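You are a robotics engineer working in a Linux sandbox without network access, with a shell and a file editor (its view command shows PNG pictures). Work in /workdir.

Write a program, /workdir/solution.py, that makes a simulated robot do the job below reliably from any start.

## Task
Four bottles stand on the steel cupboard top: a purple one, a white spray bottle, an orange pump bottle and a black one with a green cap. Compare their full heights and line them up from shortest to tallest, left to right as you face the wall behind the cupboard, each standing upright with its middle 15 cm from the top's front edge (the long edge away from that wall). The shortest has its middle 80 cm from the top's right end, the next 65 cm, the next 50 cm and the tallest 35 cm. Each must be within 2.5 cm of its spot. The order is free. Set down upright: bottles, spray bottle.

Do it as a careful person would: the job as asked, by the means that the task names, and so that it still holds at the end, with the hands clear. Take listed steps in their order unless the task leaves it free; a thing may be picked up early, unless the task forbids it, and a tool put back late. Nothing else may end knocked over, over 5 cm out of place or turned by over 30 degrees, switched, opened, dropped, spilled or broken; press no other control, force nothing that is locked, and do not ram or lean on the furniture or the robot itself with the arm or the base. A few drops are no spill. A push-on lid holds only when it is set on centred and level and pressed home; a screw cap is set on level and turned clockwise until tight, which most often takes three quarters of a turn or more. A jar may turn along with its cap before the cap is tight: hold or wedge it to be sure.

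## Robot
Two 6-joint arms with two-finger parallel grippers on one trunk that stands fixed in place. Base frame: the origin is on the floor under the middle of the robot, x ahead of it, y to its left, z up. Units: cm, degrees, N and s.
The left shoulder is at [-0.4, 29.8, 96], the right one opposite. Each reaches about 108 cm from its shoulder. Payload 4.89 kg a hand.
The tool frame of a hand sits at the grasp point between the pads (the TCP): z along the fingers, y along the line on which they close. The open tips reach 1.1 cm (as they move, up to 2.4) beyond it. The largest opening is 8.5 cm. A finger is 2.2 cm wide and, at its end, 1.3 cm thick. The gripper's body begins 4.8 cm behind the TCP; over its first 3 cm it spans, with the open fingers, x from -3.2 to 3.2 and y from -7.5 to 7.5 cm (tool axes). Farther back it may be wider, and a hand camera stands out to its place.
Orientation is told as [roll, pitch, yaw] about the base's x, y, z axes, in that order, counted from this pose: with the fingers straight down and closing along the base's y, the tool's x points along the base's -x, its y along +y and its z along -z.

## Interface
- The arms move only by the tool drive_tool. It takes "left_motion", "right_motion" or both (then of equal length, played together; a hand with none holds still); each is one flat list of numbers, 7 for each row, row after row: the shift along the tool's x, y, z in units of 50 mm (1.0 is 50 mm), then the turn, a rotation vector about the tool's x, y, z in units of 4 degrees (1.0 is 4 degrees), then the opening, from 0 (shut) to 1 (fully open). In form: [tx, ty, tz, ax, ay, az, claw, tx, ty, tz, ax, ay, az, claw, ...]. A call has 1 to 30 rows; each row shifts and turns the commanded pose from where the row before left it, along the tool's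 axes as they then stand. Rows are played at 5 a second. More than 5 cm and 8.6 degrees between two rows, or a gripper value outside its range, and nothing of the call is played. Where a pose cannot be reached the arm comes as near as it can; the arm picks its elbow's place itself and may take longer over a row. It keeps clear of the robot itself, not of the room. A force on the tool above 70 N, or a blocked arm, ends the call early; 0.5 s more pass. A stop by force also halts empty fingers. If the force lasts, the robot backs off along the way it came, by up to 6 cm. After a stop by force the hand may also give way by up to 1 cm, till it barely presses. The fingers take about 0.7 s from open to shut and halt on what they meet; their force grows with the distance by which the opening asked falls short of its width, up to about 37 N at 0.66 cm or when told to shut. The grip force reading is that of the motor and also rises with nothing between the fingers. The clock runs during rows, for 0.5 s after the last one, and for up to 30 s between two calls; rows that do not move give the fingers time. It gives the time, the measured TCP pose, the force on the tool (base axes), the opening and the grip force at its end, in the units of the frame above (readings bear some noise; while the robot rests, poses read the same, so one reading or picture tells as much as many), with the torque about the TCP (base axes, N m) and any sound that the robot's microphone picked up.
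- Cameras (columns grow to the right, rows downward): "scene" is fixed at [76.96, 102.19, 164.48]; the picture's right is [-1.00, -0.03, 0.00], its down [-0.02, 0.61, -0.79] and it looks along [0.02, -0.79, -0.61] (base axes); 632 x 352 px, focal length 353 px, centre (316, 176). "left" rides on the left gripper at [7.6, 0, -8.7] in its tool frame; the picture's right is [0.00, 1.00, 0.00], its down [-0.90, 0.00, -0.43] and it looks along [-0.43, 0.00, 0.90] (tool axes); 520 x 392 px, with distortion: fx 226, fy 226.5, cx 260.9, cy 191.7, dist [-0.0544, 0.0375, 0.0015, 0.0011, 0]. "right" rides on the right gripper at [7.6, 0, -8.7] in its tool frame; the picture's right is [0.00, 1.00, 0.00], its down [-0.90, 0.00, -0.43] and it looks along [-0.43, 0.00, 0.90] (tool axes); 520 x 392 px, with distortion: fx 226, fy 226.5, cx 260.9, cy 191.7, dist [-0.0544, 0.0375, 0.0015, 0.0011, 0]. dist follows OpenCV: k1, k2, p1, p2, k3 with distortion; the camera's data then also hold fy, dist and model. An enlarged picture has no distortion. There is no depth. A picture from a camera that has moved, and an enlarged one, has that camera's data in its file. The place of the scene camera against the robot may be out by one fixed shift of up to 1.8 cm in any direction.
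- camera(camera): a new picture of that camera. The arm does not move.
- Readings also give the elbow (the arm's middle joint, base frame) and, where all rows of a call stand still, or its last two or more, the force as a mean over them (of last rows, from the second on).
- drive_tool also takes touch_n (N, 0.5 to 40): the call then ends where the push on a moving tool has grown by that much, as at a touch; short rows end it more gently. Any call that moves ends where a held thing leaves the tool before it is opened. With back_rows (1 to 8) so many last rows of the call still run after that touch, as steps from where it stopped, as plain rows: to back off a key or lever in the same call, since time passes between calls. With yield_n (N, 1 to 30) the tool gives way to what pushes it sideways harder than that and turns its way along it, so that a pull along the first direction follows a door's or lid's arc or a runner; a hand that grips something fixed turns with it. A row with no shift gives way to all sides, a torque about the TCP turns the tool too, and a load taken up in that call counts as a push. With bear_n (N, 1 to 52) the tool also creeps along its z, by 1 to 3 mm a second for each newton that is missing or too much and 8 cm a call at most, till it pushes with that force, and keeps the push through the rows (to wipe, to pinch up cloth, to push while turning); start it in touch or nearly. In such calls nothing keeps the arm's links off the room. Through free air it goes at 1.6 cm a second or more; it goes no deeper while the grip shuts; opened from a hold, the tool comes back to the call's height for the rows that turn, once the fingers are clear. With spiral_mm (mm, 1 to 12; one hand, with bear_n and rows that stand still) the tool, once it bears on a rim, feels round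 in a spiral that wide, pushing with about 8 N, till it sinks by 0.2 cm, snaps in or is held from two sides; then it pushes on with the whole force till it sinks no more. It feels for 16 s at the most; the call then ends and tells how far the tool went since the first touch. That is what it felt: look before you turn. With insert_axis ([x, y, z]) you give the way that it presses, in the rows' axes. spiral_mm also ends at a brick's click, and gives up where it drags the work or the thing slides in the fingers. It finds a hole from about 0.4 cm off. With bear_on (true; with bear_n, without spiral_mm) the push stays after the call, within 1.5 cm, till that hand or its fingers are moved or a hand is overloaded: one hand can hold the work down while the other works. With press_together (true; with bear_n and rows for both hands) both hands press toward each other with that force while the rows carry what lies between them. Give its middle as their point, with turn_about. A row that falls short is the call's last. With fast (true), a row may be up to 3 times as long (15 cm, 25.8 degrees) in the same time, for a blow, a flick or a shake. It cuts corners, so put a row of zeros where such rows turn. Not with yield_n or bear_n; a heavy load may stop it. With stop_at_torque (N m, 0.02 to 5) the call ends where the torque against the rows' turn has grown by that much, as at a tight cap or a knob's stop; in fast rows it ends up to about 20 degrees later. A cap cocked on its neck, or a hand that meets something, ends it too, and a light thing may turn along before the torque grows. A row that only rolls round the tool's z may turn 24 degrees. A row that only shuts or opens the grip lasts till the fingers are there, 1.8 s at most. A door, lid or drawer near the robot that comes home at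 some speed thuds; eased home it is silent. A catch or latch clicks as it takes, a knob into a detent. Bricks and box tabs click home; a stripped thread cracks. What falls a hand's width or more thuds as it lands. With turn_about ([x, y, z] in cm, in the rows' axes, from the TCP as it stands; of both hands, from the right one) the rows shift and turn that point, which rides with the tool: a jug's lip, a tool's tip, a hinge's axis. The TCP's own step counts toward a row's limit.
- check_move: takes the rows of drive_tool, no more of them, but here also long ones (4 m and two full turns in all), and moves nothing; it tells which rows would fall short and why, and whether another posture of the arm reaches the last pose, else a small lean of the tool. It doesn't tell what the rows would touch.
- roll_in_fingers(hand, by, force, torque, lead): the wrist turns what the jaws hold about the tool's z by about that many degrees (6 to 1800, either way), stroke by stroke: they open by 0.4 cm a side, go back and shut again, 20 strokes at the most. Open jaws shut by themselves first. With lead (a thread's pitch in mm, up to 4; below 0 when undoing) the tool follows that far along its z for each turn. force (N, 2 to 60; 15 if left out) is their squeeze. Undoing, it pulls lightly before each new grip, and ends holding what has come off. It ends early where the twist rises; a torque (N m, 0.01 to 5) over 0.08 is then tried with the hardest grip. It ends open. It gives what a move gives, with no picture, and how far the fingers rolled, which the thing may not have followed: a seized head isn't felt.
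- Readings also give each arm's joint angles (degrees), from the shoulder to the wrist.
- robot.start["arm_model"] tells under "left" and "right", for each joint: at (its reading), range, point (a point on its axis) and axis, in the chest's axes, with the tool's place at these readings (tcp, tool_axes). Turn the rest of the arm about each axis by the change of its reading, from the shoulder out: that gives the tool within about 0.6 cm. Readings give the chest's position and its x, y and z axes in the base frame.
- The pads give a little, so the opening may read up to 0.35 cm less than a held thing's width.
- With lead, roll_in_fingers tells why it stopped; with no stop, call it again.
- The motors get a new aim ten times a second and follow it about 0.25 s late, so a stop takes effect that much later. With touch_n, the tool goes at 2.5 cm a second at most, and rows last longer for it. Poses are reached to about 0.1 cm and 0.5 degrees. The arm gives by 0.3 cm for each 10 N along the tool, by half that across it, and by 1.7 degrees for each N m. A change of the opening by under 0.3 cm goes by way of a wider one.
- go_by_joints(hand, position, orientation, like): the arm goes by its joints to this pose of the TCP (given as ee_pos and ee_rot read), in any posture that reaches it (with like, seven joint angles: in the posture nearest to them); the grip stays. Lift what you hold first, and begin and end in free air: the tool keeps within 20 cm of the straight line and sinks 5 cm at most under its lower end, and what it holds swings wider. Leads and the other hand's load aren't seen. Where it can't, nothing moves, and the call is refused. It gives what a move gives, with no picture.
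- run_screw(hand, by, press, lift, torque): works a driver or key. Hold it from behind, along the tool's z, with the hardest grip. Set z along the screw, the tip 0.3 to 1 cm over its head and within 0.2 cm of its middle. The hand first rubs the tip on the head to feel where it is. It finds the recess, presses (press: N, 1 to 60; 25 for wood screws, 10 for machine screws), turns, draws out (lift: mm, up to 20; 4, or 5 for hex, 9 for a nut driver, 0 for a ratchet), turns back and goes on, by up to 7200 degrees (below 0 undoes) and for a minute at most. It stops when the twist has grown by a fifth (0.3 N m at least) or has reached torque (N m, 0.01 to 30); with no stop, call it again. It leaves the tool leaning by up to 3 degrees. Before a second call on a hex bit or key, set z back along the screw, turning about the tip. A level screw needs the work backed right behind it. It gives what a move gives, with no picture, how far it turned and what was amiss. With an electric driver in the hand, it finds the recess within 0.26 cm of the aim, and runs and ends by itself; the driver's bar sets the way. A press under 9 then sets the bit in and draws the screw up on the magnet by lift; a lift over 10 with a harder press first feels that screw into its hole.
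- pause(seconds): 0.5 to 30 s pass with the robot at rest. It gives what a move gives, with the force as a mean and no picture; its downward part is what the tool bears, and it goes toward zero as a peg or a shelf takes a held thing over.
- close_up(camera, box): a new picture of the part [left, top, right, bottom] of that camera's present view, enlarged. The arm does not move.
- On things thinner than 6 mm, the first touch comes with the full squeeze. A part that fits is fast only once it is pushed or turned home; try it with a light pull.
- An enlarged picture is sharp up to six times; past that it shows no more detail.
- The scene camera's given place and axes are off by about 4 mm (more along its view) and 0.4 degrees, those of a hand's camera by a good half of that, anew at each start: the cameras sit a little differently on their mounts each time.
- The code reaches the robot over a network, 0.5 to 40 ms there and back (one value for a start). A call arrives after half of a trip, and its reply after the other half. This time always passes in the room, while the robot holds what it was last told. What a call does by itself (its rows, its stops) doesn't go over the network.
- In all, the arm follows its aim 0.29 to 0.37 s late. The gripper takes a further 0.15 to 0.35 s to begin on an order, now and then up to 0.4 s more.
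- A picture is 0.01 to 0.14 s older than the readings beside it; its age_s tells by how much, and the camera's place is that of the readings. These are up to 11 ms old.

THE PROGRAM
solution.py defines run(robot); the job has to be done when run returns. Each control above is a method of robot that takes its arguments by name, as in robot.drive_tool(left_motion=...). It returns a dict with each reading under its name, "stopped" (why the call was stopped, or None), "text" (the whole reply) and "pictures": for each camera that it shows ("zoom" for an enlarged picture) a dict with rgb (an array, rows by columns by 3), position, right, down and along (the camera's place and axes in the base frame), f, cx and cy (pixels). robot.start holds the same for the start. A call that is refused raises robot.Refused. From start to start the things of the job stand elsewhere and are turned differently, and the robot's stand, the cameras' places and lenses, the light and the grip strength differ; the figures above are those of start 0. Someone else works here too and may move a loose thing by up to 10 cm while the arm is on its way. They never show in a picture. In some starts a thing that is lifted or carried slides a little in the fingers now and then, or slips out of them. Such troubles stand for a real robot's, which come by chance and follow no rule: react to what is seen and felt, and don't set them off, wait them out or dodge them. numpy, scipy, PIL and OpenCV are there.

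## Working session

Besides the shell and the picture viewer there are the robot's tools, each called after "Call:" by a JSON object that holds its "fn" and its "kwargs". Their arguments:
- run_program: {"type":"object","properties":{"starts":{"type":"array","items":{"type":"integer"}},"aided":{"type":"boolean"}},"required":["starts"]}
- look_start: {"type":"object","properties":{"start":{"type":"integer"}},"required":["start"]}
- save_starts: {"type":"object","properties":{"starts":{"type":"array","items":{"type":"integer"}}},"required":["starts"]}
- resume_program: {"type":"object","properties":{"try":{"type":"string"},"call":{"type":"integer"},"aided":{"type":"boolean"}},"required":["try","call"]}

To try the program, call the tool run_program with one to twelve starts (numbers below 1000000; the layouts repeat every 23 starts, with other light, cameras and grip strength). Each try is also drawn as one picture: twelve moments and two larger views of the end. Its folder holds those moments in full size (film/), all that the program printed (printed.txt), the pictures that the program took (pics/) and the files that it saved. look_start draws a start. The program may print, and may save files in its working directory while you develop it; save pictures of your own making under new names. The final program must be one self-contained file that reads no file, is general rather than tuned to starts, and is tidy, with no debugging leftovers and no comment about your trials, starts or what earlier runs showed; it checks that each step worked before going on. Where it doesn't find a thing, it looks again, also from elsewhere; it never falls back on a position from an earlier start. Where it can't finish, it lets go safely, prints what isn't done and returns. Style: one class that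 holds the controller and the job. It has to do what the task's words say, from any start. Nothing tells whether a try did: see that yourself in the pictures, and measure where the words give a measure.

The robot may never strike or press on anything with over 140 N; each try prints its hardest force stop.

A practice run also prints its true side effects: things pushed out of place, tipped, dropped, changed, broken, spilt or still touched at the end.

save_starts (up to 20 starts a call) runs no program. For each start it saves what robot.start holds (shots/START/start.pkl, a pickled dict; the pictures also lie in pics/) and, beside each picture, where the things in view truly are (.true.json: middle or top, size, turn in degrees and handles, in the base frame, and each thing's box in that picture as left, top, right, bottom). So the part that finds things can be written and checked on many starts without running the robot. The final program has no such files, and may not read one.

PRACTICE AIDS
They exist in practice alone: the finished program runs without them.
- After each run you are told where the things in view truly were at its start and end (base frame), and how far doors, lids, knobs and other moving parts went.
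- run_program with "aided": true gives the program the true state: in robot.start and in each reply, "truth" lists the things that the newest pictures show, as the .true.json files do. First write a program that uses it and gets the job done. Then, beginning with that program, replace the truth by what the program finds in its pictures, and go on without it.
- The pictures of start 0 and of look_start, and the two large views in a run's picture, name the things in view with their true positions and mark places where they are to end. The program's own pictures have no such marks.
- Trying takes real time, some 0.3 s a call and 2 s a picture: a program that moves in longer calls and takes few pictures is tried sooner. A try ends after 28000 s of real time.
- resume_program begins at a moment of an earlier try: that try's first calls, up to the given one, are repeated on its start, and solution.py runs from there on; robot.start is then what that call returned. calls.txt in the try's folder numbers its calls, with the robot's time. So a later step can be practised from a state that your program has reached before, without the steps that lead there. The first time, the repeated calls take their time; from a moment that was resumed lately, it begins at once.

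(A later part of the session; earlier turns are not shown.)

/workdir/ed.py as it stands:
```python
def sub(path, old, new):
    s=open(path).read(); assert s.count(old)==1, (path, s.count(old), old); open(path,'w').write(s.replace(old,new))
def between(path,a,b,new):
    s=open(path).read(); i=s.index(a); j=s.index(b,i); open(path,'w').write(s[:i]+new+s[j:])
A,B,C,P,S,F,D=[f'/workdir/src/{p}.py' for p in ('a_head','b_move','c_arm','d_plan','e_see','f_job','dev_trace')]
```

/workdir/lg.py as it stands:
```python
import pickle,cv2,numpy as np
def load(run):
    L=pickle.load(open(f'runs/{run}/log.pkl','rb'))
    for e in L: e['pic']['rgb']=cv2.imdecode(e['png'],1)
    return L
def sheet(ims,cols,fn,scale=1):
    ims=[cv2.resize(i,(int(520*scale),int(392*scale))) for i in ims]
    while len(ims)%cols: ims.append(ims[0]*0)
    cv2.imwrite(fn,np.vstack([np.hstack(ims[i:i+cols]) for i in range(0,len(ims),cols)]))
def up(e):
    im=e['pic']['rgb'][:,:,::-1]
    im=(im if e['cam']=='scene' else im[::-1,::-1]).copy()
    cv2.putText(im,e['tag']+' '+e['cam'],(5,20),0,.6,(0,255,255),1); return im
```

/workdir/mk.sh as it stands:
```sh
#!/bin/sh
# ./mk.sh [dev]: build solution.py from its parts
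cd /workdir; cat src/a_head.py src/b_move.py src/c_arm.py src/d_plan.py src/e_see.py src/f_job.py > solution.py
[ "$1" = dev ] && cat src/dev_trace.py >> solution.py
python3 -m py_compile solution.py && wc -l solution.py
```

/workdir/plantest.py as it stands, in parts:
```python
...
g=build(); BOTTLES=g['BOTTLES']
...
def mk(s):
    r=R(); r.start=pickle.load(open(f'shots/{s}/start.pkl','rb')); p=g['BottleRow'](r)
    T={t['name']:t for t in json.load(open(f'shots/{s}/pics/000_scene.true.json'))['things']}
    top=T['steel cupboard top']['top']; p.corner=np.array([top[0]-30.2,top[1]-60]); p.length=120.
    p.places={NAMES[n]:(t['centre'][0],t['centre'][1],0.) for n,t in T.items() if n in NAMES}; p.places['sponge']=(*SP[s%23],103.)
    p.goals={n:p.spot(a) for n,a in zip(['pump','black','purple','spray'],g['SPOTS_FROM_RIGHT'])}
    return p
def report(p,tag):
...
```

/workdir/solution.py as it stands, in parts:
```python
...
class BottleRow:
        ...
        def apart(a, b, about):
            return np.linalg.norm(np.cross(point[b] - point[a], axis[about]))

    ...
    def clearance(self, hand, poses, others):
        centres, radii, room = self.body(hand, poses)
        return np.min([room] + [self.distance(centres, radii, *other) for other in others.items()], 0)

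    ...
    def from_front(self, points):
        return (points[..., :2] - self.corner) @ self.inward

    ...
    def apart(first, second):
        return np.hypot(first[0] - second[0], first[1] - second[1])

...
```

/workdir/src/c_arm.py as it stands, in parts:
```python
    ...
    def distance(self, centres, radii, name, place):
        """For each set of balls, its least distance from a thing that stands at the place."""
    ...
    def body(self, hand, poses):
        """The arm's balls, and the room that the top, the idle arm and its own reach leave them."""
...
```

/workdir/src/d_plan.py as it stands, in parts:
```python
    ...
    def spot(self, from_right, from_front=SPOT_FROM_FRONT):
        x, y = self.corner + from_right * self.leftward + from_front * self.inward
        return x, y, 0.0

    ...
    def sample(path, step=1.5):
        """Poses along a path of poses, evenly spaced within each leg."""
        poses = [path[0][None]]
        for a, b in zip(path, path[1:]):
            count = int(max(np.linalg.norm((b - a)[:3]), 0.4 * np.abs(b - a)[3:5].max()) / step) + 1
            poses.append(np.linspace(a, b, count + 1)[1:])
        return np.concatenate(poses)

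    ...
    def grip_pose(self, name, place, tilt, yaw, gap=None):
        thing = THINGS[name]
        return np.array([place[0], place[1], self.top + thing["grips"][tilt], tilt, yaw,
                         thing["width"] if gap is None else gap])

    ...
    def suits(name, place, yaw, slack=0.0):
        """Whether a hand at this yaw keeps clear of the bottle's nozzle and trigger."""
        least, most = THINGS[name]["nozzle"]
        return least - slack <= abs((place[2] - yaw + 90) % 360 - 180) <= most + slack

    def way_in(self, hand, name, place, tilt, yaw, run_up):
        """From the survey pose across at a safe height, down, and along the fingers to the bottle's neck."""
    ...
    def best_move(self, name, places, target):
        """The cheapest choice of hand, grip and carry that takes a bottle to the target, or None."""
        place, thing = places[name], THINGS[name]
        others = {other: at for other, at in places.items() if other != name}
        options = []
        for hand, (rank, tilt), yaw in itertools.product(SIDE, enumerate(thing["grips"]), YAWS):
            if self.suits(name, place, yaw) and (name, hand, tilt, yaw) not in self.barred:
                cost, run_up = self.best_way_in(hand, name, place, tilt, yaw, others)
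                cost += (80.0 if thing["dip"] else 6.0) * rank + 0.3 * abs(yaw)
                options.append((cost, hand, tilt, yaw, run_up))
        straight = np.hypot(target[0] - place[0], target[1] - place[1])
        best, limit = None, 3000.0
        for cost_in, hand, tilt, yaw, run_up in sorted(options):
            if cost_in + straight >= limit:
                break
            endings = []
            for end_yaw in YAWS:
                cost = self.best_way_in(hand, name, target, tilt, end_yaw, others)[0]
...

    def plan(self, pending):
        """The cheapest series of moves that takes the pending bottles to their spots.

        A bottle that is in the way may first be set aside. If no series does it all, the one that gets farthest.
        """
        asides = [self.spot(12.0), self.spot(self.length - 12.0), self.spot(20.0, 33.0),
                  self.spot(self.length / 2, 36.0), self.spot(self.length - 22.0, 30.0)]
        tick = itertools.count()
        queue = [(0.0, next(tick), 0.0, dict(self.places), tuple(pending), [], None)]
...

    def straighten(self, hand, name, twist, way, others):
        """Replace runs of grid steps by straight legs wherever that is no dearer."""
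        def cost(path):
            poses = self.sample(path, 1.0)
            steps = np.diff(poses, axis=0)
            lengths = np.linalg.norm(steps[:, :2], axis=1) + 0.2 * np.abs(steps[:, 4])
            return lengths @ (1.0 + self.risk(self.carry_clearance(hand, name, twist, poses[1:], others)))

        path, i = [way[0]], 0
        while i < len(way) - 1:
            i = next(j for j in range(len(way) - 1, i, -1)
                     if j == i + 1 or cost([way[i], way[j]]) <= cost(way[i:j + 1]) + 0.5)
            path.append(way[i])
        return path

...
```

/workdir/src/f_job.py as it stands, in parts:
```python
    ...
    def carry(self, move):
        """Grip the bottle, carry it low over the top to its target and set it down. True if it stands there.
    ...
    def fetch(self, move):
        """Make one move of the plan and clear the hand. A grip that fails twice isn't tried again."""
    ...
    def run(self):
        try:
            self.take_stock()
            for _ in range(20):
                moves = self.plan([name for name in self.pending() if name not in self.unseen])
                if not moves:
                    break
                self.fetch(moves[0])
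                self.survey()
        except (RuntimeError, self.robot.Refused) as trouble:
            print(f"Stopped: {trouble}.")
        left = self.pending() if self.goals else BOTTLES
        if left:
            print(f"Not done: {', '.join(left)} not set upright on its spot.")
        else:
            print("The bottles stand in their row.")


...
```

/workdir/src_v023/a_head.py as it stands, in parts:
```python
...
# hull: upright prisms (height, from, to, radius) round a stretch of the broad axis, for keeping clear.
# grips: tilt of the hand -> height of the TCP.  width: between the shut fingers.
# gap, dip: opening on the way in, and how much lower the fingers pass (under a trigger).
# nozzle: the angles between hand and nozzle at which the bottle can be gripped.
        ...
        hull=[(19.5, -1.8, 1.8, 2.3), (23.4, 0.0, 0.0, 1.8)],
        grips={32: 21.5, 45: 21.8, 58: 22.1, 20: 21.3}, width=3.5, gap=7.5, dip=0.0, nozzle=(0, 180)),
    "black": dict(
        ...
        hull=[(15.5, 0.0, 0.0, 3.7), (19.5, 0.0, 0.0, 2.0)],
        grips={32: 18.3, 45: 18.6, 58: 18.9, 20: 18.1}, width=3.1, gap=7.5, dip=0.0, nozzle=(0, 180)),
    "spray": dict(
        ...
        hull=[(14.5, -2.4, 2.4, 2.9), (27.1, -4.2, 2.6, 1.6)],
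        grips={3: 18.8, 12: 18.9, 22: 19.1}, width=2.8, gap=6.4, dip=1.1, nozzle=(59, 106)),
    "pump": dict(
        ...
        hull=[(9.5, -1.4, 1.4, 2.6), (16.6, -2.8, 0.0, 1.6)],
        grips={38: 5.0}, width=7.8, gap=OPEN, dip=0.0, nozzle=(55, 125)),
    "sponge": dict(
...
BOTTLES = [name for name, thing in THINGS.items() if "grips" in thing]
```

```bash
cd /workdir && cat h2.py; cat > t22.py <<'E'
from plantest import *
g['THINGS']['spray']['grips']={3:18.8}
p=mk(22); print(p.places,p.goals)
for n in BOTTLES:
    m=p.best_move(n,p.places,p.goals[n]); print(n,m and (round(m.cost),m.hand,m.tilt,m.yaw,m.run_up))
report(p,22)
p=mk(22)
for name in ('pump','spray'):
  others={k:v for k,v in p.places.items() if k!=name}
  for hand in ('left','right'):
    for yaw in g['YAWS']:
        tilt=list(g['THINGS'][name]['grips'])[0]
        if not p.suits(name,p.places[name],yaw): continue
        poses=p.sample(p.way_in(hand,name,p.places[name],tilt,yaw,15.),2.)
        c,r,room=p.body(hand,poses)
        print(name,hand,yaw,'room %.1f'%room.min(),{k:round(float(p.distance(c,r,k,v).min()),1) for k,v in others.items()})
E
python3 t22.py
```

```text
import numpy as np, pickle, time, sys, glob, os, cv2
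from lg import load
from pdev import tstate, NAMES
np.set_printoptions(suppress=True,precision=2,linewidth=170)
def build():
    g={}; exec(compile(''.join(open(f'src/{p}.py').read() for p in ('a_head','b_move','c_arm','d_plan','e_see','f_job')),'sol','exec'),g); return g
class R: pass
def make(g,L):
    r=R(); r.start=pickle.load(open('shots/0/start.pkl','rb')); b=g['BottleRow'](r)
    t=[e for e in L if 'steel cupboard top' in e['truth']]
    if t:
        t=t[0]['truth']['steel cupboard top']['top']; b.corner=np.array([t[0]-30.2,t[1]-60]); b.length=120.
    for c in ('left','right'):
        es=[e for e in L if e['tag'] in('survey','stock') and e['cam']==c]; b.calibrate(c,es[0]['pic']); view(b,es[es[0]['tag']=='stock'])
    return b
def view(b,e,white=True):
    b.pose={h:p.copy() for h,p in e['pose'].items()}; b.picture=lambda hand:e['pic']; return b.look(e["cam"],white)
def idle(e): return abs(abs(e['pose'][e['cam']][1])-52)<.1 and abs(e['pose'][e['cam']][0]-50)<.1
{'pump': (99.1, 11.3, 0.0), 'black': (94.2, -24.1, 0.0), 'purple': (75.8, 37.5, 0.0), 'spray': (107.1, 15.7, 0.0), 'sponge': (106.4, 50.2, 103.0)} {'pump': (np.float64(74.0), np.float64(25.0), 0.0), 'black': (np.float64(74.0), np.float64(10.0), 0.0), 'purple': (np.float64(74.0), np.float64(-5.0), 0.0), 'spray': (np.float64(74.0), np.float64(-20.0), 0.0)}
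purple (43, 'left', 32, np.float64(0.0), 22.0)
black (42, 'right', 32, np.float64(0.0), 22.0)
spray None
pump (41, 'left', 38, np.float64(20.0), 22.0)
22 OK 15s w2.3 | pur l32 y0>0 r22/22 L43 c9.4|pum* l38 y0>0 r22/22 L49 c2.5|spr l3 y-10>-10 r22/22 L73 c3.5|pum l38 y0>0 r22/22 L28 c3.8|bla r58 y40>40 r22/22 L50 c2.3
pump left -30.0 room 3.8 {'black': 25.9, 'purple': -6.5, 'spray': 0.7, 'sponge': 22.0}
pump left -20.0 room 3.8 {'black': 25.3, 'purple': -6.0, 'spray': 1.4, 'sponge': 23.6}
pump left -10.0 room 3.8 {'black': 24.5, 'purple': -2.7, 'spray': 2.2, 'sponge': 25.2}
pump left 0.0 room 3.8 {'black': 23.9, 'purple': 0.7, 'spray': 3.0, 'sponge': 26.8}
pump left 10.0 room 3.8 {'black': 22.5, 'purple': 4.1, 'spray': 3.8, 'sponge': 28.3}
pump left 20.0 room 2.2 {'black': 20.2, 'purple': 7.3, 'spray': 4.2, 'sponge': 28.7}
pump left 30.0 room -1.0 {'black': 17.8, 'purple': 9.6, 'spray': 3.4, 'sponge': 29.0}
pump right -30.0 room -1.0 {'black': 20.7, 'purple': 6.0, 'spray': 0.7, 'sponge': 25.8}
pump right -20.0 room -1.0 {'black': 18.7, 'purple': 9.7, 'spray': 1.4, 'sponge': 26.6}
pump right -10.0 room -1.0 {'black': 16.5, 'purple': 13.2, 'spray': 2.2, 'sponge': 27.1}
pump right 0.0 room -1.0 {'black': 14.1, 'purple': 15.6, 'spray': 3.0, 'sponge': 27.8}
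pump right 10.0 room -1.0 {'black': 11.5, 'purple': 18.3, 'spray': 3.8, 'sponge': 28.4}
pump right 20.0 room -1.0 {'black': 9.0, 'purple': 20.8, 'spray': 4.2, 'sponge': 28.7}
pump right 30.0 room -1.0 {'black': 6.4, 'purple': 22.7, 'spray': 3.4, 'sponge': 29.0}
spray left -30.0 room 2.9 {'pump': -0.1, 'black': 32.4, 'purple': -6.5, 'sponge': 11.6}
spray left -20.0 room 3.5 {'pump': -1.0, 'black': 31.6, 'purple': -6.3, 'sponge': 13.8}
spray left -10.0 room 3.5 {'pump': -1.1, 'black': 30.5, 'purple': -6.2, 'sponge': 16.1}
spray left 0.0 room 2.9 {'pump': -1.1, 'black': 28.8, 'purple': -2.5, 'sponge': 18.4}
spray left 10.0 room -1.0 {'pump': -1.8, 'black': 26.0, 'purple': 2.0, 'sponge': 20.8}
spray right -30.0 room -1.0 {'pump': -1.9, 'black': 25.9, 'purple': -4.7, 'sponge': 21.1}
spray right -20.0 room -1.0 {'pump': -1.0, 'black': 24.2, 'purple': 1.0, 'sponge': 24.3}
spray right -10.0 room -1.0 {'pump': -1.1, 'black': 21.7, 'purple': 7.2, 'sponge': 25.8}
spray right 0.0 room -1.0 {'pump': -1.1, 'black': 17.7, 'purple': 12.9, 'sponge': 26.9}
spray right 10.0 room -1.0 {'pump': -1.8, 'black': 13.4, 'purple': 16.1, 'sponge': 27.7}
```

```bash
cd /workdir && python3 - <<'E'
from ed import *
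sub(P,'''                cost += (80.0 if thing["dip"] else 6.0) * rank + 0.3 * abs(yaw)
''','''                cost += thing["reluctance"] * rank + 0.3 * abs(yaw)
''')
sub(A,'''# grips: tilt of the hand -> height of the TCP.  width: between the shut fingers.
''','''# grips: tilt of the hand -> height of the TCP, the best first.  width: between the shut fingers.
# reluctance: the cost of each step down that list. Sloping fingers tip over a bottle that slips along them.
''')
sub(A,'grips={32: 21.5, 45: 21.8, 58: 22.1, 20: 21.3}, width=3.5,','grips={32: 21.5, 45: 21.8, 58: 22.1, 20: 21.3}, reluctance=6.0, width=3.5,')
sub(A,'grips={32: 18.3, 45: 18.6, 58: 18.9, 20: 18.1}, width=3.1,','grips={32: 18.3, 45: 18.6, 58: 18.9, 20: 18.1}, reluctance=6.0, width=3.1,')
sub(A,'grips={3: 18.8, 12: 18.9, 22: 19.1}, width=2.8,','grips={3: 18.8, 12: 18.9, 22: 19.1}, reluctance=400.0, width=2.8,')
sub(A,'grips={38: 5.0}, width=7.8,','grips={38: 5.0}, reluctance=0.0, width=7.8,')
E
./mk.sh; (python3 plantest.py 0 > p0.txt & python3 plantest.py 1 > p1.txt; wait); cat p0.txt p1.txt | sort -n | cut -c1-200; cat src/inject.py; nproc
```

```text
984 solution.py
0 OK 4s w2.5 | pum l38 y0>0 r22/22 L37 c3.8|spr r3 y-10>-10 r22/22 L38 c2.5|pur l32 y0>0 r22/22 L67 c3.2|bla r58 y-20>-20 r22/22 L62 c3.2
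1 OK 3s w1.7 | pum l38 y0>0 r22/22 L37 c3.8|bla r32 y0>0 r22/22 L46 c4.9|spr l3 y-30>-30 r22/22 L103 c2.4|pur l32 y0>0 r22/22 L57 c1.7
2 OK 7s w1.9 | pum r38 y30>30 r22/22 L84 c2.1|spr r3 y0>0 r22/15 L37 c3.5|bla l58 y-50>-50 r22/22 L29 c1.9|pur l58 y0>0 r22/22 L46 c3.4
3 OK 12s w2.7 | bla r32 y0>0 r22/22 L34 c8.6|pum r38 y0>0 r22/22 L62 c2.7|pur* r45 y0>0 r22/22 L51 c3.4|spr r3 y10>0 r22/15 L40 c3.2|pur r32 y-10>-10 r22/22 L45 c3.6
4 OK 5s w1.9 | spr l3 y-10>-10 r22/22 L55 c3.2|pum l38 y-10>-10 r22/22 L31 c3.6|pur l32 y0>0 r22/22 L40 c2.8|bla r32 y40>20 r22/22 L93 c1.9
5 OK 4s w2.7 | pur l32 y0>0 r22/22 L36 c8.4|pum r38 y10>10 r22/22 L52 c3.7|spr r3 y10>10 r22/15 L14 c2.7|bla r58 y0>0 r22/22 L54 c2.7
6 OK 7s w2.2 | spr r3 y0>0 r22/15 L10 c2.2|pum l38 y0>0 r22/22 L29 c3.1|pur l45 y0>0 r22/22 L32 c3.1|bla r32 y0>0 r22/22 L66 c2.4
7 OK 6s w2.4 | bla l32 y0>0 r22/22 L27 c4.3|pum r38 y10>10 r22/15 L54 c2.4|spr l3 y-30>-30 r9/22 L116 c2.4|pur l32 y10>10 r22/22 L69 c2.9
8 OK 5s w2.4 | pum l38 y0>0 r22/22 L21 c3.8|bla l32 y0>0 r22/22 L31 c2.6|pur l32 y0>0 r22/22 L79 c3.0|spr l3 y-20>-20 r22/22 L99 c2.4
9 OK 7s w2.0 | bla r32 y0>0 r22/22 L34 c4.9|pur l32 y0>0 r22/22 L47 c3.0|spr* l3 y-30>-20 r22/22 L25 c2.0|pum r38 y10>10 r22/22 L79 c2.4|spr l3 y-10>-10 r22/15 L84 c2.4
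10 OK 4s w2.4 | spr r3 y0>0 r22/22 L20 c3.5|pur l32 y0>0 r22/22 L50 c4.1|pum r38 y10>10 r22/15 L102 c3.2|bla r32 y0>0 r22/22 L84 c2.4
11 OK 6s w2.4 | pum r38 y10>10 r22/22 L58 c3.4|spr r3 y-10>-10 r22/22 L34 c3.5|pur l45 y0>0 r22/22 L43 c3.7|bla r32 y0>0 r22/22 L70 c2.4
12 OK 3s w2.4 | pum l38 y0>0 r22/22 L31 c3.8|bla r32 y0>0 r22/22 L43 c4.9|pur l58 y0>0 r22/22 L47 c3.4|spr l3 y-30>-20 r22/22 L108 c2.4
13 OK 3s w2.4 | pum l38 y0>0 r22/22 L15 c3.8|pur l32 y0>0 r22/22 L38 c4.5|bla r58 y0>0 r22/22 L55 c3.2|spr l3 y-20>-20 r22/22 L105 c2.4
14 OK 3s w2.4 | spr r3 y0>0 r22/22 L31 c3.5|pur l32 y0>0 r22/22 L33 c4.1|bla r32 y0>0 r22/22 L66 c2.4|pum r38 y0>10 r22/15 L94 c2.7
15 OK 4s w2.4 | spr r3 y0>0 r22/22 L11 c3.5|pum r38 y30>30 r22/22 L85 c3.0|bla r20 y50>50 r22/22 L89 c2.4|pur l45 y0>0 r22/22 L49 c2.4
16 OK 4s w1.7 | bla r32 y0>0 r22/22 L28 c2.3|pum r38 y0>0 r22/22 L53 c2.7|spr l3 y-10>-10 r22/15 L91 c1.7|pur l45 y0>0 r22/22 L59 c3.8
17 OK 14s w2.4 | pum l38 y-30>-30 r22/22 L33 c3.0|bla* r32 y-10>-10 r22/22 L14 c4.1|spr l3 y-20>-20 r22/22 L25 c3.6|pur l32 y0>0 r15/22 L57 c2.9|bla r32 y-10>-10 r22/22 L59 c2.4
18 OK 5s w1.8 | spr l3 y-20>-20 r22/22 L43 c3.4|pur l32 y0>0 r22/22 L40 c4.1|pum l38 y-20>-20 r22/22 L40 c3.8|bla r32 y10>10 r22/22 L54 c1.8
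19 OK 7s w1.7 | pum l38 y0>0 r22/22 L48 c3.8|spr r3 y10>10 r22/15 L40 c1.7|pur l32 y0>0 r22/22 L52 c3.0|bla r32 y0>0 r22/22 L69 c2.4
20 OK 8s w2.4 | bla r58 y0>0 r22/22 L33 c2.8|spr l3 y-20>-20 r22/22 L69 c2.4|pum r38 y10>10 r22/22 L47 c2.5|pur l45 y0>0 r22/22 L53 c3.7
21 OK 8s w1.0 | pum l38 y0>0 r22/22 L10 c3.8|bla r32 y0>0 r22/22 L29 c4.9|pur l58 y0>0 r22/22 L50 c3.4|spr l3 y-30>-20 r22/22 L110 c1.0
22 OK 25s w2.3 | pur l32 y0>0 r22/22 L43 c9.4|pum* l38 y0>0 r22/22 L49 c2.5|spr l3 y-10>-10 r22/22 L73 c3.5|pum l38 y0>0 r22/22 L28 c3.8|bla r58 y40>40 r22/22 L50 c2.3
188
219

class Inject(Dev):
    """Practice only: loosens the grip during some carry legs."""
    rng=None
    def move(s,hand,goal,step=3.5,**o):
        if s.tag.startswith('carry') and o.get('touch_n')==2.0 and step==1.0:
            s.rng=s.rng or np.random.default_rng(int(s.robot.start['left_ee_pos'][0]*100)); s.count=getattr(s,'count',{})
            way=goal-s.pose[hand]; L=np.linalg.norm(way[:2])
            if L>5 and s.count.get(s.held,0)<NSLIP[s.held] and s.rng.random()<0.75:
                s.count[s.held]=s.count.get(s.held,0)+1; start=s.pose[hand]
                if not super().move(hand,start+way*s.rng.uniform(0,1-4.2/L),step,**o): return False
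                poses=s.pose[hand]+np.outer(np.arange(1,8),way*0.5/L); poses[:,5]=0; poses[4:7,5]=min(s.state[hand+'_finger_gap']+0.3,8.5)
                s.call('drive_tool',**s.rows(hand,poses)); s.take_measured_pose(hand,0.0); s.st('LOOSE %d'%np.degrees(np.arctan2(way[1],way[0])),hand)
                s.set_gap(hand,0.0); s.st('reshut',hand); return False
        return super().move(hand,goal,step,**o)
NSLIP=dict(spray=4,purple=2,black=1,pump=1)
Dev=Inject
2
```

```bash
cd /workdir && grep -H "TRULY MOVED" runs/*/printed.txt | cut -c1-220 | head -20; ls runs | wc -l; grep -h "seems to have" runs/02[34]*/printed.txt | sort | uniq -c
```

```text
107
      2 The spray bottle seems to have been moved.
```

```bash
cd /workdir && cat > src/inject2.py <<'E'

class Shifted(Dev):
    """Practice only: the program's belief about one bottle is made wrong, as if it had been moved unseen."""
    rng=None; blind=None; n=0; cur=99; real=None
    def plan(s,pending):
        s.rng=s.rng or np.random.default_rng(int(s.robot.start['left_ee_pos'][0]*100)); s.blind=None; s.cur=99
        moves=super().plan(pending)
        if not moves or s.n>=4 or s.real or s.rng.random()<0.15:
            s.real=None; return moves
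        name=moves[0].name if s.rng.random()<0.7 else s.rng.choice(pending); real=s.places[name]
        for _ in range(30):
            a=s.rng.uniform(0,2*np.pi); r=s.rng.uniform(2,10); p=(real[0]+r*np.cos(a),real[1]+r*np.sin(a),real[2]+s.rng.uniform(-20,20))
            if 6<s.from_front(np.array(p))<48 and all(s.apart(p,o)>11 for k,o in s.places.items() if k!=name): break
        else: return moves
        s.places[name]=p; new=super().plan(pending)
        if not new: s.places[name]=real; return moves
        m=new[0]; s.n+=1; s.real=real; s.blind=s.rng.choice([22,22,15,15,9,5.5])
        while s.blind<22 and s.clearance(m.hand,s.sample(s.way_to(m,m.run_up)[1:3]+[s.way_to(m,s.blind)[2]]),{name:real}).min()<1: s.blind={5.5:9,9:15,15:22}[s.blind]
        print('!!! INJECT',name,'really at',np.round(np.subtract(real,p),1),'from belief; noticed from',s.blind,'next',m.name); return new
    def way_to(s,m,d): s.cur=d; return super().way_to(m,d)
    def hidden(s): return s.blind is not None and s.tag.startswith('in') and s.cur>s.blind
    def sight(s,m,d): return s.places[m.name] if s.hidden() else super().sight(m,d)
    def others_stay(s,m,lift=0.0): return True if s.hidden() else super().others_stay(m,lift)
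Dev=Shifted
E
./mk.sh dev; cat src/inject2.py >> solution.py; python3 -m py_compile solution.py
```

```text
1048 solution.py
```

Call:
{"fn": "run_program", "kwargs": {"starts": [22,0,4,7,10,14], "aided": true}}

```text
start 22: the program ran to its end; ended at 577 s after 344 calls; force stops 0; side effects: none; picture: runs/025_start22/film.png
truly, at the start (base frame, cm): hand wash bottle middle [99.1, 11.3, 96.8], turned 90.0 degrees; steel cupboard top top [89.2, 5.0, 90.0], turned -90.0 degrees; black disinfectant bottle middle [94.2, -24.1, 99.5], turned -139.0 degrees; bathroom cleaner bottle middle [75.8, 37.5, 101.5], turned 90.0 degrees; spray bottle middle [107.1, 15.7, 103.5], turned 90.0 degrees; bottle cap middle [75.8, 37.5, 111.6], turned 90.0 degrees
truly, at the end (base frame, cm): hand wash bottle middle [74.1, 25.0, 96.8], turned 97.0 degrees; steel cupboard top top [89.2, 5.0, 90.0], turned -90.0 degrees; black disinfectant bottle middle [74.1, 9.9, 99.5], turned -137.0 degrees; bathroom cleaner bottle middle [74.2, -5.0, 101.5], turned 90.0 degrees; spray bottle middle [107.1, 15.7, 103.5], turned 90.0 degrees; hand wash bottle pump middle [74.2, 24.0, 105.8], slid to -0.0 (shut 0.0, open 1.3); bottle cap middle [74.1, 9.9, 108.4], turned -137.0 degrees; bottle cap middle [74.2, -5.0, 111.6], turned 90.0 degrees
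truly, parts that move: hand wash bottle pump slides from 0 (shut) to 13 (open) mm: -0 at the start, -0 to -0 on the way, -0 at the end; spray bottle trigger turns from 0 (shut) to 20 (open) degrees: -0 at the start, -0 to -0 on the way, -0 at the end; left steel cupboard sliding door slides from 0 (shut) to 440 (open) mm: 0 at the start, 0 to 0 on the way, 0 at the end

start 0: the program ran to its end; ended at 780 s after 413 calls; force stops 0; side effects: none; picture: runs/025_start0/film.png
truly, at the start (base frame, cm): hand wash bottle middle [89.9, -10.7, 96.8], turned 90.0 degrees; steel cupboard top top [84.2, 0.0, 90.0], turned -90.0 degrees; black disinfectant bottle middle [86.9, -49.4, 99.5], turned 140.0 degrees; bathroom cleaner bottle middle [97.2, 48.6, 101.5], turned 90.0 degrees; spray bottle middle [105.0, -14.3, 103.5], turned 90.0 degrees; hand wash bottle pump middle [89.9, -11.7, 105.8], slid to -0.0 (shut 0.0, open 1.3)
truly, at the end (base frame, cm): hand wash bottle middle [68.7, 19.7, 96.8], turned 92.0 degrees; steel cupboard top top [84.2, 0.0, 90.0], turned -90.0 degrees; black disinfectant bottle middle [68.9, 4.7, 99.5], turned 136.0 degrees; bathroom cleaner bottle middle [69.1, -10.2, 101.5], turned 90.0 degrees; spray bottle middle [68.7, -25.3, 103.5], turned 86.0 degrees; spray bottle trigger middle [68.5, -29.0, 112.5], turned to -0.0 degrees (shut 0.0, open 20.0); bottle cap middle [69.1, -10.2, 111.6], turned 90.0 degrees; hand wash bottle pump middle [68.7, 18.7, 105.8], slid to -0.0 (shut 0.0, open 1.3); bottle cap middle [68.9, 4.7, 108.4], turned 136.0 degrees
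truly, parts that move: hand wash bottle pump slides from 0 (shut) to 13 (open) mm: -0 at the start, -0 to -0 on the way, -0 at the end; spray bottle trigger turns from 0 (shut) to 20 (open) degrees: -0 at the start, -0 to -0 on the way, -0 at the end; left steel cupboard sliding door slides from 0 (shut) to 440 (open) mm: 0 at the start, 0 to 0 on the way, 0 at the end

start 4: the program ran to its end; ended at 607 s after 339 calls; force stops 0; side effects: none; picture: runs/025_start4/film.png
truly, at the start (base frame, cm): hand wash bottle middle [83.9, 0.2, 96.8], turned 90.0 degrees; steel cupboard top top [89.2, 10.0, 90.0], turned -90.0 degrees; black disinfectant bottle middle [105.5, -10.4, 99.5], turned -20.0 degrees; bathroom cleaner bottle middle [96.8, 32.4, 101.5], turned 90.0 degrees; spray bottle middle [104.3, 15.2, 103.5], turned 90.0 degrees; hand wash bottle pump middle [83.9, -0.8, 105.8], slid to -0.0 (shut 0.0, open 1.3); bottle cap middle [96.8, 32.4, 111.6], turned 90.0 degrees
truly, at the end (base frame, cm): hand wash bottle middle [73.8, 30.1, 96.8], turned 90.0 degrees; steel cupboard top top [89.2, 10.0, 90.0], turned -90.0 degrees; black disinfectant bottle middle [73.8, 15.1, 99.5], turned -39.0 degrees; bathroom cleaner bottle middle [74.1, 0.1, 101.5], turned 90.0 degrees; spray bottle middle [73.8, -14.9, 103.5], turned 90.0 degrees; spray bottle trigger middle [73.8, -18.6, 112.5], turned to -0.0 degrees (shut 0.0, open 20.0); bottle cap middle [73.8, 15.1, 108.4], turned -39.0 degrees; hand wash bottle pump middle [73.8, 29.2, 105.8], slid to -0.0 (shut 0.0, open 1.3); bottle cap middle [74.1, 0.1, 111.6], turned 90.0 degrees
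truly, parts that move: hand wash bottle pump slides from 0 (shut) to 13 (open) mm: -0 at the start, -0 to -0 on the way, -0 at the end; spray bottle trigger turns from 0 (shut) to 20 (open) degrees: -0 at the start, -0 to -0 on the way, -0 at the end; left steel cupboard sliding door slides from 0 (shut) to 440 (open) mm: 0 at the start, 0 to 0 on the way, 0 at the end

start 7: the program ran to its end; ended at 634 s after 347 calls; force stops 0; side effects: none; picture: runs/025_start7/film.png
truly, at the start (base frame, cm): hand wash bottle middle [82.3, 2.5, 96.8], turned 90.0 degrees; steel cupboard top top [84.2, 10.0, 90.0], turned -90.0 degrees; black disinfectant bottle middle [73.9, -12.0, 99.5], turned -99.0 degrees; bathroom cleaner bottle middle [108.7, 51.0, 101.5], turned 90.0 degrees; spray bottle middle [107.9, 18.5, 103.5], turned 90.0 degrees; bottle cap middle [73.9, -12.0, 108.4], turned -99.0 degrees; hand wash bottle pump middle [82.3, 1.5, 105.8], slid to -0.0 (shut 0.0, open 1.3)
truly, at the end (base frame, cm): hand wash bottle middle [68.9, 30.1, 96.8], turned 90.0 degrees; steel cupboard top top [84.2, 10.0, 90.0], turned -90.0 degrees; black disinfectant bottle middle [68.8, 14.9, 99.5], turned -100.0 degrees; bathroom cleaner bottle middle [69.2, 0.1, 101.5], turned 89.0 degrees; spray bottle middle [68.9, -15.0, 103.5], turned 90.0 degrees; spray bottle trigger middle [68.9, -18.7, 112.5], turned to -0.0 degrees (shut 0.0, open 20.0); bottle cap middle [68.8, 14.9, 108.4], turned -100.0 degrees; hand wash bottle pump middle [68.9, 29.1, 105.8], slid to -0.0 (shut 0.0, open 1.3); bottle cap middle [69.2, 0.1, 111.6], turned 89.0 degrees
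truly, parts that move: hand wash bottle pump slides from 0 (shut) to 13 (open) mm: -0 at the start, -0 to -0 on the way, -0 at the end; spray bottle trigger turns from 0 (shut) to 20 (open) degrees: -0 at the start, -0 to -0 on the way, -0 at the end; left steel cupboard sliding door slides from 0 (shut) to 440 (open) mm: 0 at the start, 0 to 0 on the way, 0 at the end

start 10: the program ran to its end; ended at 680 s after 373 calls; force stops 0; side effects: none; picture: runs/025_start10/film.png
truly, at the start (base frame, cm): hand wash bottle middle [99.8, -25.2, 96.8], turned 90.0 degrees; steel cupboard top top [84.2, 10.0, 90.0], turned -90.0 degrees; black disinfectant bottle middle [96.3, -42.3, 99.5], turned -124.0 degrees; bathroom cleaner bottle middle [78.4, 49.1, 101.5], turned 90.0 degrees; spray bottle middle [86.2, -5.2, 103.5], turned 90.0 degrees; spray bottle trigger middle [86.2, -8.8, 112.5], turned to -0.0 degrees (shut 0.0, open 20.0)
truly, at the end (base frame, cm): hand wash bottle middle [69.1, 30.1, 96.8], turned 90.0 degrees; steel cupboard top top [84.2, 10.0, 90.0], turned -90.0 degrees; black disinfectant bottle middle [68.9, 15.1, 99.5], turned -124.0 degrees; bathroom cleaner bottle middle [69.0, 0.2, 101.5], turned 90.0 degrees; spray bottle middle [68.8, -15.2, 103.5], turned 90.0 degrees; spray bottle trigger middle [68.8, -18.9, 112.5], turned to -0.0 degrees (shut 0.0, open 20.0); bottle cap middle [68.9, 15.1, 108.4], turned -124.0 degrees; hand wash bottle pump middle [69.1, 29.1, 105.8], slid to -0.0 (shut 0.0, open 1.3); bottle cap middle [69.0, 0.2, 111.6], turned 90.0 degrees
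truly, parts that move: spray bottle trigger turns from 0 (shut) to 20 (open) degrees: -0 at the start, -0 to -0 on the way, -0 at the end; hand wash bottle pump slides from 0 (shut) to 13 (open) mm: -0 at the start, -0 to -0 on the way, -0 at the end; right steel cupboard sliding door slides from 0 (shut) to 440 (open) mm: 0 at the start, 0 to 0 on the way, 0 at the end; left steel cupboard sliding door slides from 0 (shut) to 440 (open) mm: 0 at the start, 0 to 0 on the way, 0 at the end

start 14: the program ran to its end; ended at 575 s after 315 calls; force stops 0; side effects: none; picture: runs/025_start14/film.png
truly, at the start (base frame, cm): hand wash bottle middle [90.3, -38.5, 96.8], turned 90.0 degrees; steel cupboard top top [84.2, 10.0, 90.0], turned -90.0 degrees; black disinfectant bottle middle [71.8, -44.0, 99.5], turned -91.0 degrees; bathroom cleaner bottle middle [99.1, 14.5, 101.5], turned 90.0 degrees; spray bottle middle [99.2, -8.0, 103.5], turned 90.0 degrees; bottle cap middle [71.8, -44.0, 108.4], turned -91.0 degrees
truly, at the end (base frame, cm): hand wash bottle middle [69.0, 30.1, 96.8], turned 99.0 degrees; steel cupboard top top [84.2, 10.0, 90.0], turned -90.0 degrees; black disinfectant bottle middle [68.8, 15.0, 99.5], turned -91.0 degrees; bathroom cleaner bottle middle [69.0, 0.2, 101.5], turned 90.0 degrees; spray bottle middle [68.6, -15.1, 103.5], turned 90.0 degrees; spray bottle trigger middle [68.6, -18.8, 112.5], turned to -0.0 degrees (shut 0.0, open 20.0); bottle cap middle [68.8, 15.0, 108.4], turned -91.0 degrees; hand wash bottle pump middle [69.1, 29.1, 105.8], slid to -0.0 (shut 0.0, open 1.3); bottle cap middle [69.0, 0.2, 111.6], turned 90.0 degrees
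truly, parts that move: hand wash bottle pump slides from 0 (shut) to 13 (open) mm: -0 at the start, -0 to -0 on the way, -0 at the end; spray bottle trigger turns from 0 (shut) to 20 (open) degrees: -0 at the start, -0 to -0 on the way, -0 at the end; right steel cupboard sliding door slides from 0 (shut) to 440 (open) mm: 0 at the start, 0 to 0 on the way, 0 at the end; left steel cupboard sliding door slides from 0 (shut) to 440 (open) mm: 0 at the start, 0 to 0 on the way, 0 at the end
```

```bash
cd /workdir && grep -E "^MOVE|!!!|The |Not|Stopp|locate" runs/025_start22/printed.txt | cut -c1-200; for s in 0 4 7 10 14; do echo == $s; grep -E "^MOVE|!!!|The |Not|Stopp" runs/025_start$s/printed.txt | cut -c1-110 | sed 's/ cost.*//; s/ from belief; noticed//; s/really at//; s/ p 0.*NONE/ NONE/' | tr -s ' ' | tr '\n' '|'; echo; done
```

```text
  locate 6 ['purplee(-0.1 -0.1 -5)', 'blacke(-0.2 -0.0 0)', 'spraye(-0.5 0.0 -3)', 'pumpe(-0.2 -0.1 -2)', 'sponge[106.6  50.2  96.8]']
!!! INJECT purple really at [7.5 3.1 5. ] from belief; noticed from 22.0 next purple
MOVE t=34.9 purple left 32 0.0 22.0 cost 41 [  68.1   34.3 -189.6] -> [74. -5.  0.]
   sight 22.0 e(30.8 12.7 -83) shift 41.6 p 0.48 c 0.12 pro 1543 !!! NONE
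   !!! ABORT
  locate 2 ['purplee(-0.3 -0.1 -7)', 'blacke(-0.2 -0.0 0)', 'spraye(-0.6 0.1 -1)', 'pumpe(-0.2 -0.1 -4)', 'sponge[106.   50.  -78.5]']
  locate 6 ['purplee(-0.2 -0.1 -3)', 'blacke(-0.1 -0.1 0)', 'spraye(-0.5 0.0 2)', 'pumpe(-0.2 -0.1 -2)', 'sponge[106.6  50.1  94.4]']
MOVE t=105.4 purple left 32 0.0 22.0 cost 43 [  75.6   37.4 -183.3] -> [74. -5.  0.]
  locate 2 ['purplee(-0.2 -0.1 -1)', 'blacke(-0.0 -0.0 0)', 'spraye(-0.5 0.0 -2)', 'pumpe(0.1 -0.1 5)', 'sponge[106.4  50.1 -78.9]']
!!! INJECT pump really at [ 3.6 -1.1 10. ] from belief; noticed from 22.0 next black
MOVE t=204.2 black right 32 0.0 22.0 cost 63 [ 94.  -24.1   0. ] -> [74. 10.  0.]
The black bottle has slid in the fingers by 1.6 cm; gripping it anew.
  locate 2 ['purplee(-0.2 -0.1 -1)', 'blacke(-0.2 0.0 0)', 'spraye(-0.5 0.0 -5)', 'pumpe(0.2 -0.2 1)', 'sponge[106.4  50.1 -78.6]']
  locate 6 ['purplee(-0.2 -0.1 -1)', 'blacke(-0.3 0.0 0)', 'spraye(-0.4 0.0 2)', 'pumpe(-0.1 -0.1 -3)', 'sponge[106.6  50.1 -84.7]']
MOVE t=342.4 pump left 38 -30.0 22.0 cost 285 [99.  11.2 -3.3] -> [ 74.   52.8 -30. ]
The pump bottle has slid in the fingers by 1.7 cm; gripping it anew.
The pump bottle has slid in the fingers by 1.6 cm; gripping it anew.
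  locate 2 ['purplee(-0.2 -0.1 -1)', 'blacke(-0.3 -0.0 0)', 'spraye(-0.5 0.1 -2)', 'pumpe(-0.2 -0.3 -4)', 'sponge[106.5  50.1 -78.5]']
!!! INJECT spray really at [ 8.8 -4.5 19.1] from belief; noticed from 15.0 next pump
MOVE t=467.1 pump left 38 0.0 22.0 cost 28 [73.7 52.8  6.4] -> [74. 25.  0.]
The pump bottle has slid in the fingers by 1.3 cm; gripping it anew.
  locate 2 ['purplee(-0.2 -0.1 -1)', 'blacke(-0.3 -0.0 0)', 'spraye(-0.5 0.1 -4)', 'pumpe(-0.4 -0.1 -3)', 'sponge[106.3  50.1 -78.2]']
  locate 6 ['purplee(-0.2 -0.1 -1)', 'blacke(-0.3 0.0 0)', 'spraye(-0.4 0.0 1)', 'pumpe(-0.4 -0.1 -3)', 'sponge[106.6  50.1 -84.1]']
Not done: spray not set upright on its spot.
== 0
!!! INJECT pump [-2.7 -8.9 -5.9] from 15 next pump|MOVE t=34.1 pump left 38 0.0 22.0| sight 15.0 e(16.2 50.1 16) shift 43.8 NONE| !!! ABORT|MOVE t=115.1 pump left 38 0.0 22.0|!!! INJECT spray [ 3.7 2.3 15.8] from 15.0 next spray|MOVE t=208.8 spray right 3 -10.0 22.0| sight 15.0 e(1.5 52.7 17) shift 55.4 NONE| !!! ABORT|MOVE t=270.0 spray right 3 -10.0 22.0|The spray bottle has slipped out of the fingers.|MOVE t=366.6 spray right 3 0.0 22.0|!!! INJECT purple [-2.9 -3.3 8. ] from 15.0 next purple|MOVE t=462.3 purple left 32 0.0 22.0| sight 15.0 e(9.2 -10.1 17) shift 14.6 NONE| !!! ABORT|MOVE t=517.6 purple left 32 0.0 22.0|!!! INJECT black [-6.9 -3.3 9.8] from 5.5 next black|MOVE t=617.5 black right 58 -20.0 22.0| sight 5.5 e(19.6 87.8 0) shift 85.8 NONE| !!! ABORT|MOVE t=676.5 black right 58 -20.0 22.0|The bottles stand in their row.|
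== 4
!!! INJECT spray [3. 2.7 2.6] from 22.0 next spray|MOVE t=36.4 spray left 3 -10.0 22.0| sight 22.0 e(-0.2 40.4 -80) shift 43.2 NONE| !!! ABORT|MOVE t=115.7 spray left 3 -10.0 22.0|!!! INJECT pump [-7.7 -3. 13.8] from 22 next pump|MOVE t=225.4 pump left 38 0.0 22.0| sight 22.0 e(20.3 55.5 -73) shift 54.0 NONE| !!! ABORT|MOVE t=281.3 pump left 38 -10.0 22.0|!!! INJECT purple [-0.1 -4.9 12.3] from 15.0 next purple|MOVE t=365.8 purple left 32 0.0 22.0| sight 15.0 e(7.2 23.2 -76) shift 19.7 NONE| !!! ABORT|MOVE t=418.1 purple left 32 0.0 22.0|MOVE t=500.4 black right 32 40.0 22.0|The bottles stand in their row.|
== 7
!!! INJECT black [ 3.2 2. -5.8] from 5.5 next black|MOVE t=34.1 black left 32 0.0 22.0| sight 5.5 e(31.2 77.5 0) shift 86.8 NONE| !!! ABORT|MOVE t=118.4 black left 32 0.0 22.0|!!! INJECT pump [-7.7 -0.8 10.9] from 22 next pump|MOVE t=204.6 pump right 38 10.0 22.0| sight 22.0 e(21.8 61.6 37) shift 62.7 NONE| !!! ABORT|MOVE t=261.8 pump right 38 10.0 22.0|MOVE t=364.8 spray left 3 -30.0 9.0|!!! INJECT purple [ 9.1 2.4 15.3] from 9.0 next purple|MOVE t=480.9 purple left 45 0.0 22.0| sight 9.0 e(-3.4 12.5 -78) shift 16.4 NONE| !!! ABORT|MOVE t=535.8 purple left 32 10.0 22.0|The bottles stand in their row.|
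== 10
!!! INJECT purple [ 7.4 -4. -17.2] from 15.0 next spray|MOVE t=32.9 spray right 3 0.0 22.0|The purple bottle seems to have been moved.| !!! ABORT|MOVE t=112.0 spray right 3 0.0 22.0|!!! INJECT purple [-0.8 4.4 19.9] from 9.0 next purple|MOVE t=200.7 purple left 32 0.0 22.0| sight 9.0 e(26.7 -2.7 -80) shift 26.0 NONE| !!! ABORT|MOVE t=260.9 purple left 32 0.0 22.0|!!! INJECT pump [-0.6 -5.7 14.3] from 15.0 next pump|MOVE t=354.8 pump right 38 20.0 22.0| sight 15.0 e(5.3 71.7 -79) shift 66.1 NONE| !!! ABORT|MOVE t=408.5 pump right 38 10.0 22.0|!!! INJECT black [ 3.4 -3.2 -16.5] from 22.0 next black|MOVE t=521.8 black right 32 0.0 22.0| sight 22.0 e(8.8 88.7 0) shift 86.4 NONE| !!! ABORT|MOVE t=571.2 black right 32 0.0 22.0|The bottles stand in their row.|
== 14
!!! INJECT spray [ 4.1 8.9 14.7] from 5.5 next spray|MOVE t=33.4 spray right 3 0.0 22.0| sight 5.5 e(6.2 43.1 -88) shift 53.0 NONE| !!! ABORT|MOVE t=116.5 spray right 3 0.0 22.0|!!! INJECT purple [ 8.6 3.9 11.1] from 15.0 next purple|MOVE t=210.2 purple left 32 0.0 22.0| sight 15.0 e(6.1 20.5 -80) shift 28.9 NONE| !!! ABORT|MOVE t=264.6 purple left 32 0.0 22.0|!!! INJECT pump [ -2.8 2.2 -18.4] from 5.5 next black|MOVE t=350.2 black right 32 0.0 22.0|MOVE t=458.7 pump right 38 0.0 22.0|The bottles stand in their row.|
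```

```bash
cd /workdir && python3 - <<'E'
from ed import *
between(P,'    def plan(self, pending):','    def straighten','''    def plan(self, pending, haste):
        """A series of moves that takes the pending bottles to their spots, and how many it leaves undone.

        A bottle that is in the way may first be set aside, even from its spot. haste is the cost reckoned
        for each bottle that is left: the higher, the sooner a series is found, and the dearer it may be.
        """
        asides = [self.spot(12.0), self.spot(self.length - 12.0), self.spot(20.0, 33.0),
                  self.spot(self.length / 2, 36.0), self.spot(self.length - 22.0, 30.0)]
        tick = itertools.count()
        queue = [(0.0, next(tick), 0.0, dict(self.places), set(pending), [], None)]
        seen, farthest = set(), ([], len(pending))
        while queue and len(seen) < 60 and farthest[1]:
            _, _, cost, places, left, moves, step = heapq.heappop(queue)
            if step:
                name, target = step
                move = self.best_move(name, places, target)
                if move:
                    left = left - {name} if target == self.goals[name] else left | {name}
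                    cost += move.cost + 150.0 * (name in left)
                    heapq.heappush(queue, (cost + haste * len(left), next(tick), cost,
                                           {**places, name: target}, left, moves + [move], None))
            elif tuple(places.values()) not in seen:
                seen.add(tuple(places.values()))
                if len(left) < farthest[1]:
                    farthest = (moves, len(left))
                steps = [(name, self.goals[name], -60.0) for name in BOTTLES if name in left]
                steps += [(name, aside, 250.0 + haste * (name not in left)) for name in BOTTLES for aside in asides
                          if places[name] == self.places[name] and name not in self.unseen]
                for name, target, extra in steps:
                    heapq.heappush(queue, (cost + haste * len(left) + extra, next(tick), cost,
                                           places, left, moves, (name, target)))
        return farthest

    def next_move(self):
        """The first move of a plan for all the bottles or else for as many as can be done. None if there is none."""
        pending = [name for name in self.pending() if name not in self.unseen]
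        moves, undone = self.plan(pending, 90.0)
        if undone:
            moves, undone = min((moves, undone), self.plan(pending, 1000.0), key=lambda plan: plan[1])
        return moves[0] if moves else None

''')
sub(F,'''                moves = self.plan([name for name in self.pending() if name not in self.unseen])
                if not moves:
                    break
                self.fetch(moves[0])
''','''                move = self.next_move()
                if not move:
                    break
                self.fetch(move)
''')
E
./mk.sh
cat > sliptest.py <<'E'
# offline: play the replanning loop; drop the spray part-way through its carry; see if the job can still be planned
from plantest import *
def play(p,rng=None,drop=None):
    out=[]; T=0
    for i in range(14):
        t=time.time(); m=p.next_move(); T=max(T,time.time()-t)
        if not m: break
        n=m.name; tw=p.places[n][2]-m.yaw; end=m.carry[-1]; tag=''
        if drop is not None and n=='spray':
            way=p.sample(p.straighten(m.hand,n,tw,[p.grip_pose(n,p.places[n],m.tilt,m.yaw)]+m.carry,p.others(m))); end=way[int(drop*(len(way)-1))].copy(); drop=None; tag='!'
            end[:2]+=2.7*np.array([np.cos(np.radians(end[4])),np.sin(np.radians(end[4]))])
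        p.places[n]=(float(end[0]),float(end[1]),float(end[4]+tw)); p.cache={k:v for k,v in p.cache.items() if k=='grid'}
        out.append(f"{n[:3]}{tag or ('' if p.apart(end,p.goals[n])<.1 else '*')}{m.hand[0]}{m.tilt}")
    return ('FAIL ' if p.pending() else 'ok ')+f'{T:.0f}s '+' '.join(out)
if __name__=='__main__':
    rng=np.random.default_rng(int(sys.argv[2]))
    for s in range(int(sys.argv[1]),23,2):
        for d in (rng.uniform(0,.35),rng.uniform(.35,.7),rng.uniform(.7,1)): print(s,'%.2f'%d,play(mk(s),drop=d),flush=True)
E
cat > t22.py <<'E'
from sliptest import *
print(play(mk(22)))
p=mk(22)
for n in ('pump','black','purple'): p.places[n]=tuple(map(float,p.goals[n]))
print(play(p))
E
python3 t22.py; (python3 sliptest.py 0 1 > p0.txt 2>&1 & python3 sliptest.py 1 2 > p1.txt 2>&1 &) 
```

```text
987 solution.py
ok 24s purl32 pum*l38 sprl3 puml38 blar58
ok 17s pum*l38 sprl3 puml38
```

```bash
cd /workdir && sleep 560; cat p0.txt p1.txt | sort -n
```

```text
0 0.18 ok 7s puml38 spr!r3 sprr3 purl32 blar58
0 0.68 ok 8s puml38 spr!r3 sprr3 purl32 blar58
0 0.74 ok 7s puml38 spr!r3 sprr3 purl32 blar58
1 0.09 ok 13s puml38 blar32 spr!l3 pum*l38 sprl3 puml38 purl32
1 0.45 ok 5s puml38 blar32 spr!l3 sprl3 purl32
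1 0.94 ok 4s puml38 blar32 spr!l3 sprr3 purl32
2 0.33 ok 13s pumr38 spr!r3 blal32 sprr3 purl58
2 0.46 ok 12s pumr38 spr!r3 sprr3 blal58 purl58
2 0.83 ok 11s pumr38 spr!r3 sprr3 blal58 purl58
3 0.03 FAIL 99s blar32 pumr38 pur*r45 spr!r3 purr32
3 0.56 ok 12s blar32 pumr38 pur*r45 spr!r3 sprr3 purr32
3 0.92 ok 13s blar32 pumr38 pur*r45 spr!r3 sprr3 purr32
4 0.29 ok 7s spr!l3 puml38 sprr3 purl32 blar32
4 0.49 ok 6s spr!l3 sprr3 puml38 purl32 blar32
4 0.86 ok 7s spr!l3 sprr3 puml38 purl32 blar32
5 0.07 ok 7s purl32 pumr38 spr!r3 sprr3 blar58
5 0.37 ok 4s purl32 pumr38 spr!r3 sprr3 blar58
5 0.78 ok 4s purl32 pumr38 spr!r3 sprr3 blar58
6 0.01 ok 9s spr!r3 sprr3 puml38 purl45 blar32
6 0.61 ok 9s spr!r3 sprr3 puml38 purl45 blar32
6 0.86 ok 10s spr!r3 sprr3 puml38 purl45 blar32
7 0.23 ok 7s blal32 pumr38 spr!l3 sprl3 purl32
7 0.55 ok 7s blal32 pumr38 spr!l3 sprl3 purl32
7 0.75 ok 7s blal32 pumr38 spr!l3 sprr3 purl32
8 0.12 ok 7s puml38 blal32 purl32 spr!l3 sprl3
8 0.63 ok 5s puml38 blal32 purl32 spr!l3 sprl3
8 0.79 ok 5s puml38 blal32 purl32 spr!l3 sprr3
9 0.15 ok 9s blar32 purl32 spr!l3 spr*l3 pumr38 sprl3
9 0.58 ok 8s blar32 purl32 spr!l3 pumr38 sprl3
9 0.83 ok 10s blar32 purl32 spr!l3 pumr38 sprl3
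10 0.16 ok 6s spr!r3 sprr3 purl32 pumr38 blar32
10 0.40 ok 5s spr!r3 sprr3 purl32 pumr38 blar32
10 0.82 ok 5s spr!r3 sprr3 purl32 pumr38 blar32
11 0.22 ok 8s pumr38 spr!r3 sprr3 purl45 blar32
11 0.69 ok 8s pumr38 spr!r3 sprr3 purl45 blar32
11 0.90 ok 7s pumr38 spr!r3 sprr3 purl45 blar32
12 0.07 ok 6s puml38 blar32 purl58 spr!l3 sprl3
12 0.44 ok 4s puml38 blar32 purl58 spr!l3 sprl3
12 0.93 ok 4s puml38 blar32 purl58 spr!l3 sprr3
13 0.14 ok 4s puml38 purl32 blar58 spr!l3 sprl3
14 0.10 ok 4s spr!r3 sprr3 purl32 blar32 pumr38
14 0.52 ok 4s spr!r3 sprr3 purl32 blar32 pumr38
14 0.99 ok 5s spr!r3 sprr3 purl32 blar32 pumr38
16 0.34 ok 4s blar32 pumr38 spr!l3 sprl3 purl45
16 0.60 ok 4s blar32 pumr38 spr!l3 sprl3 purl45
16 0.86 ok 5s blar32 pumr38 spr!l3 sprr3 purl45
18 0.10 ok 6s spr!l3 sprl3 purl32 puml38 blar32
```

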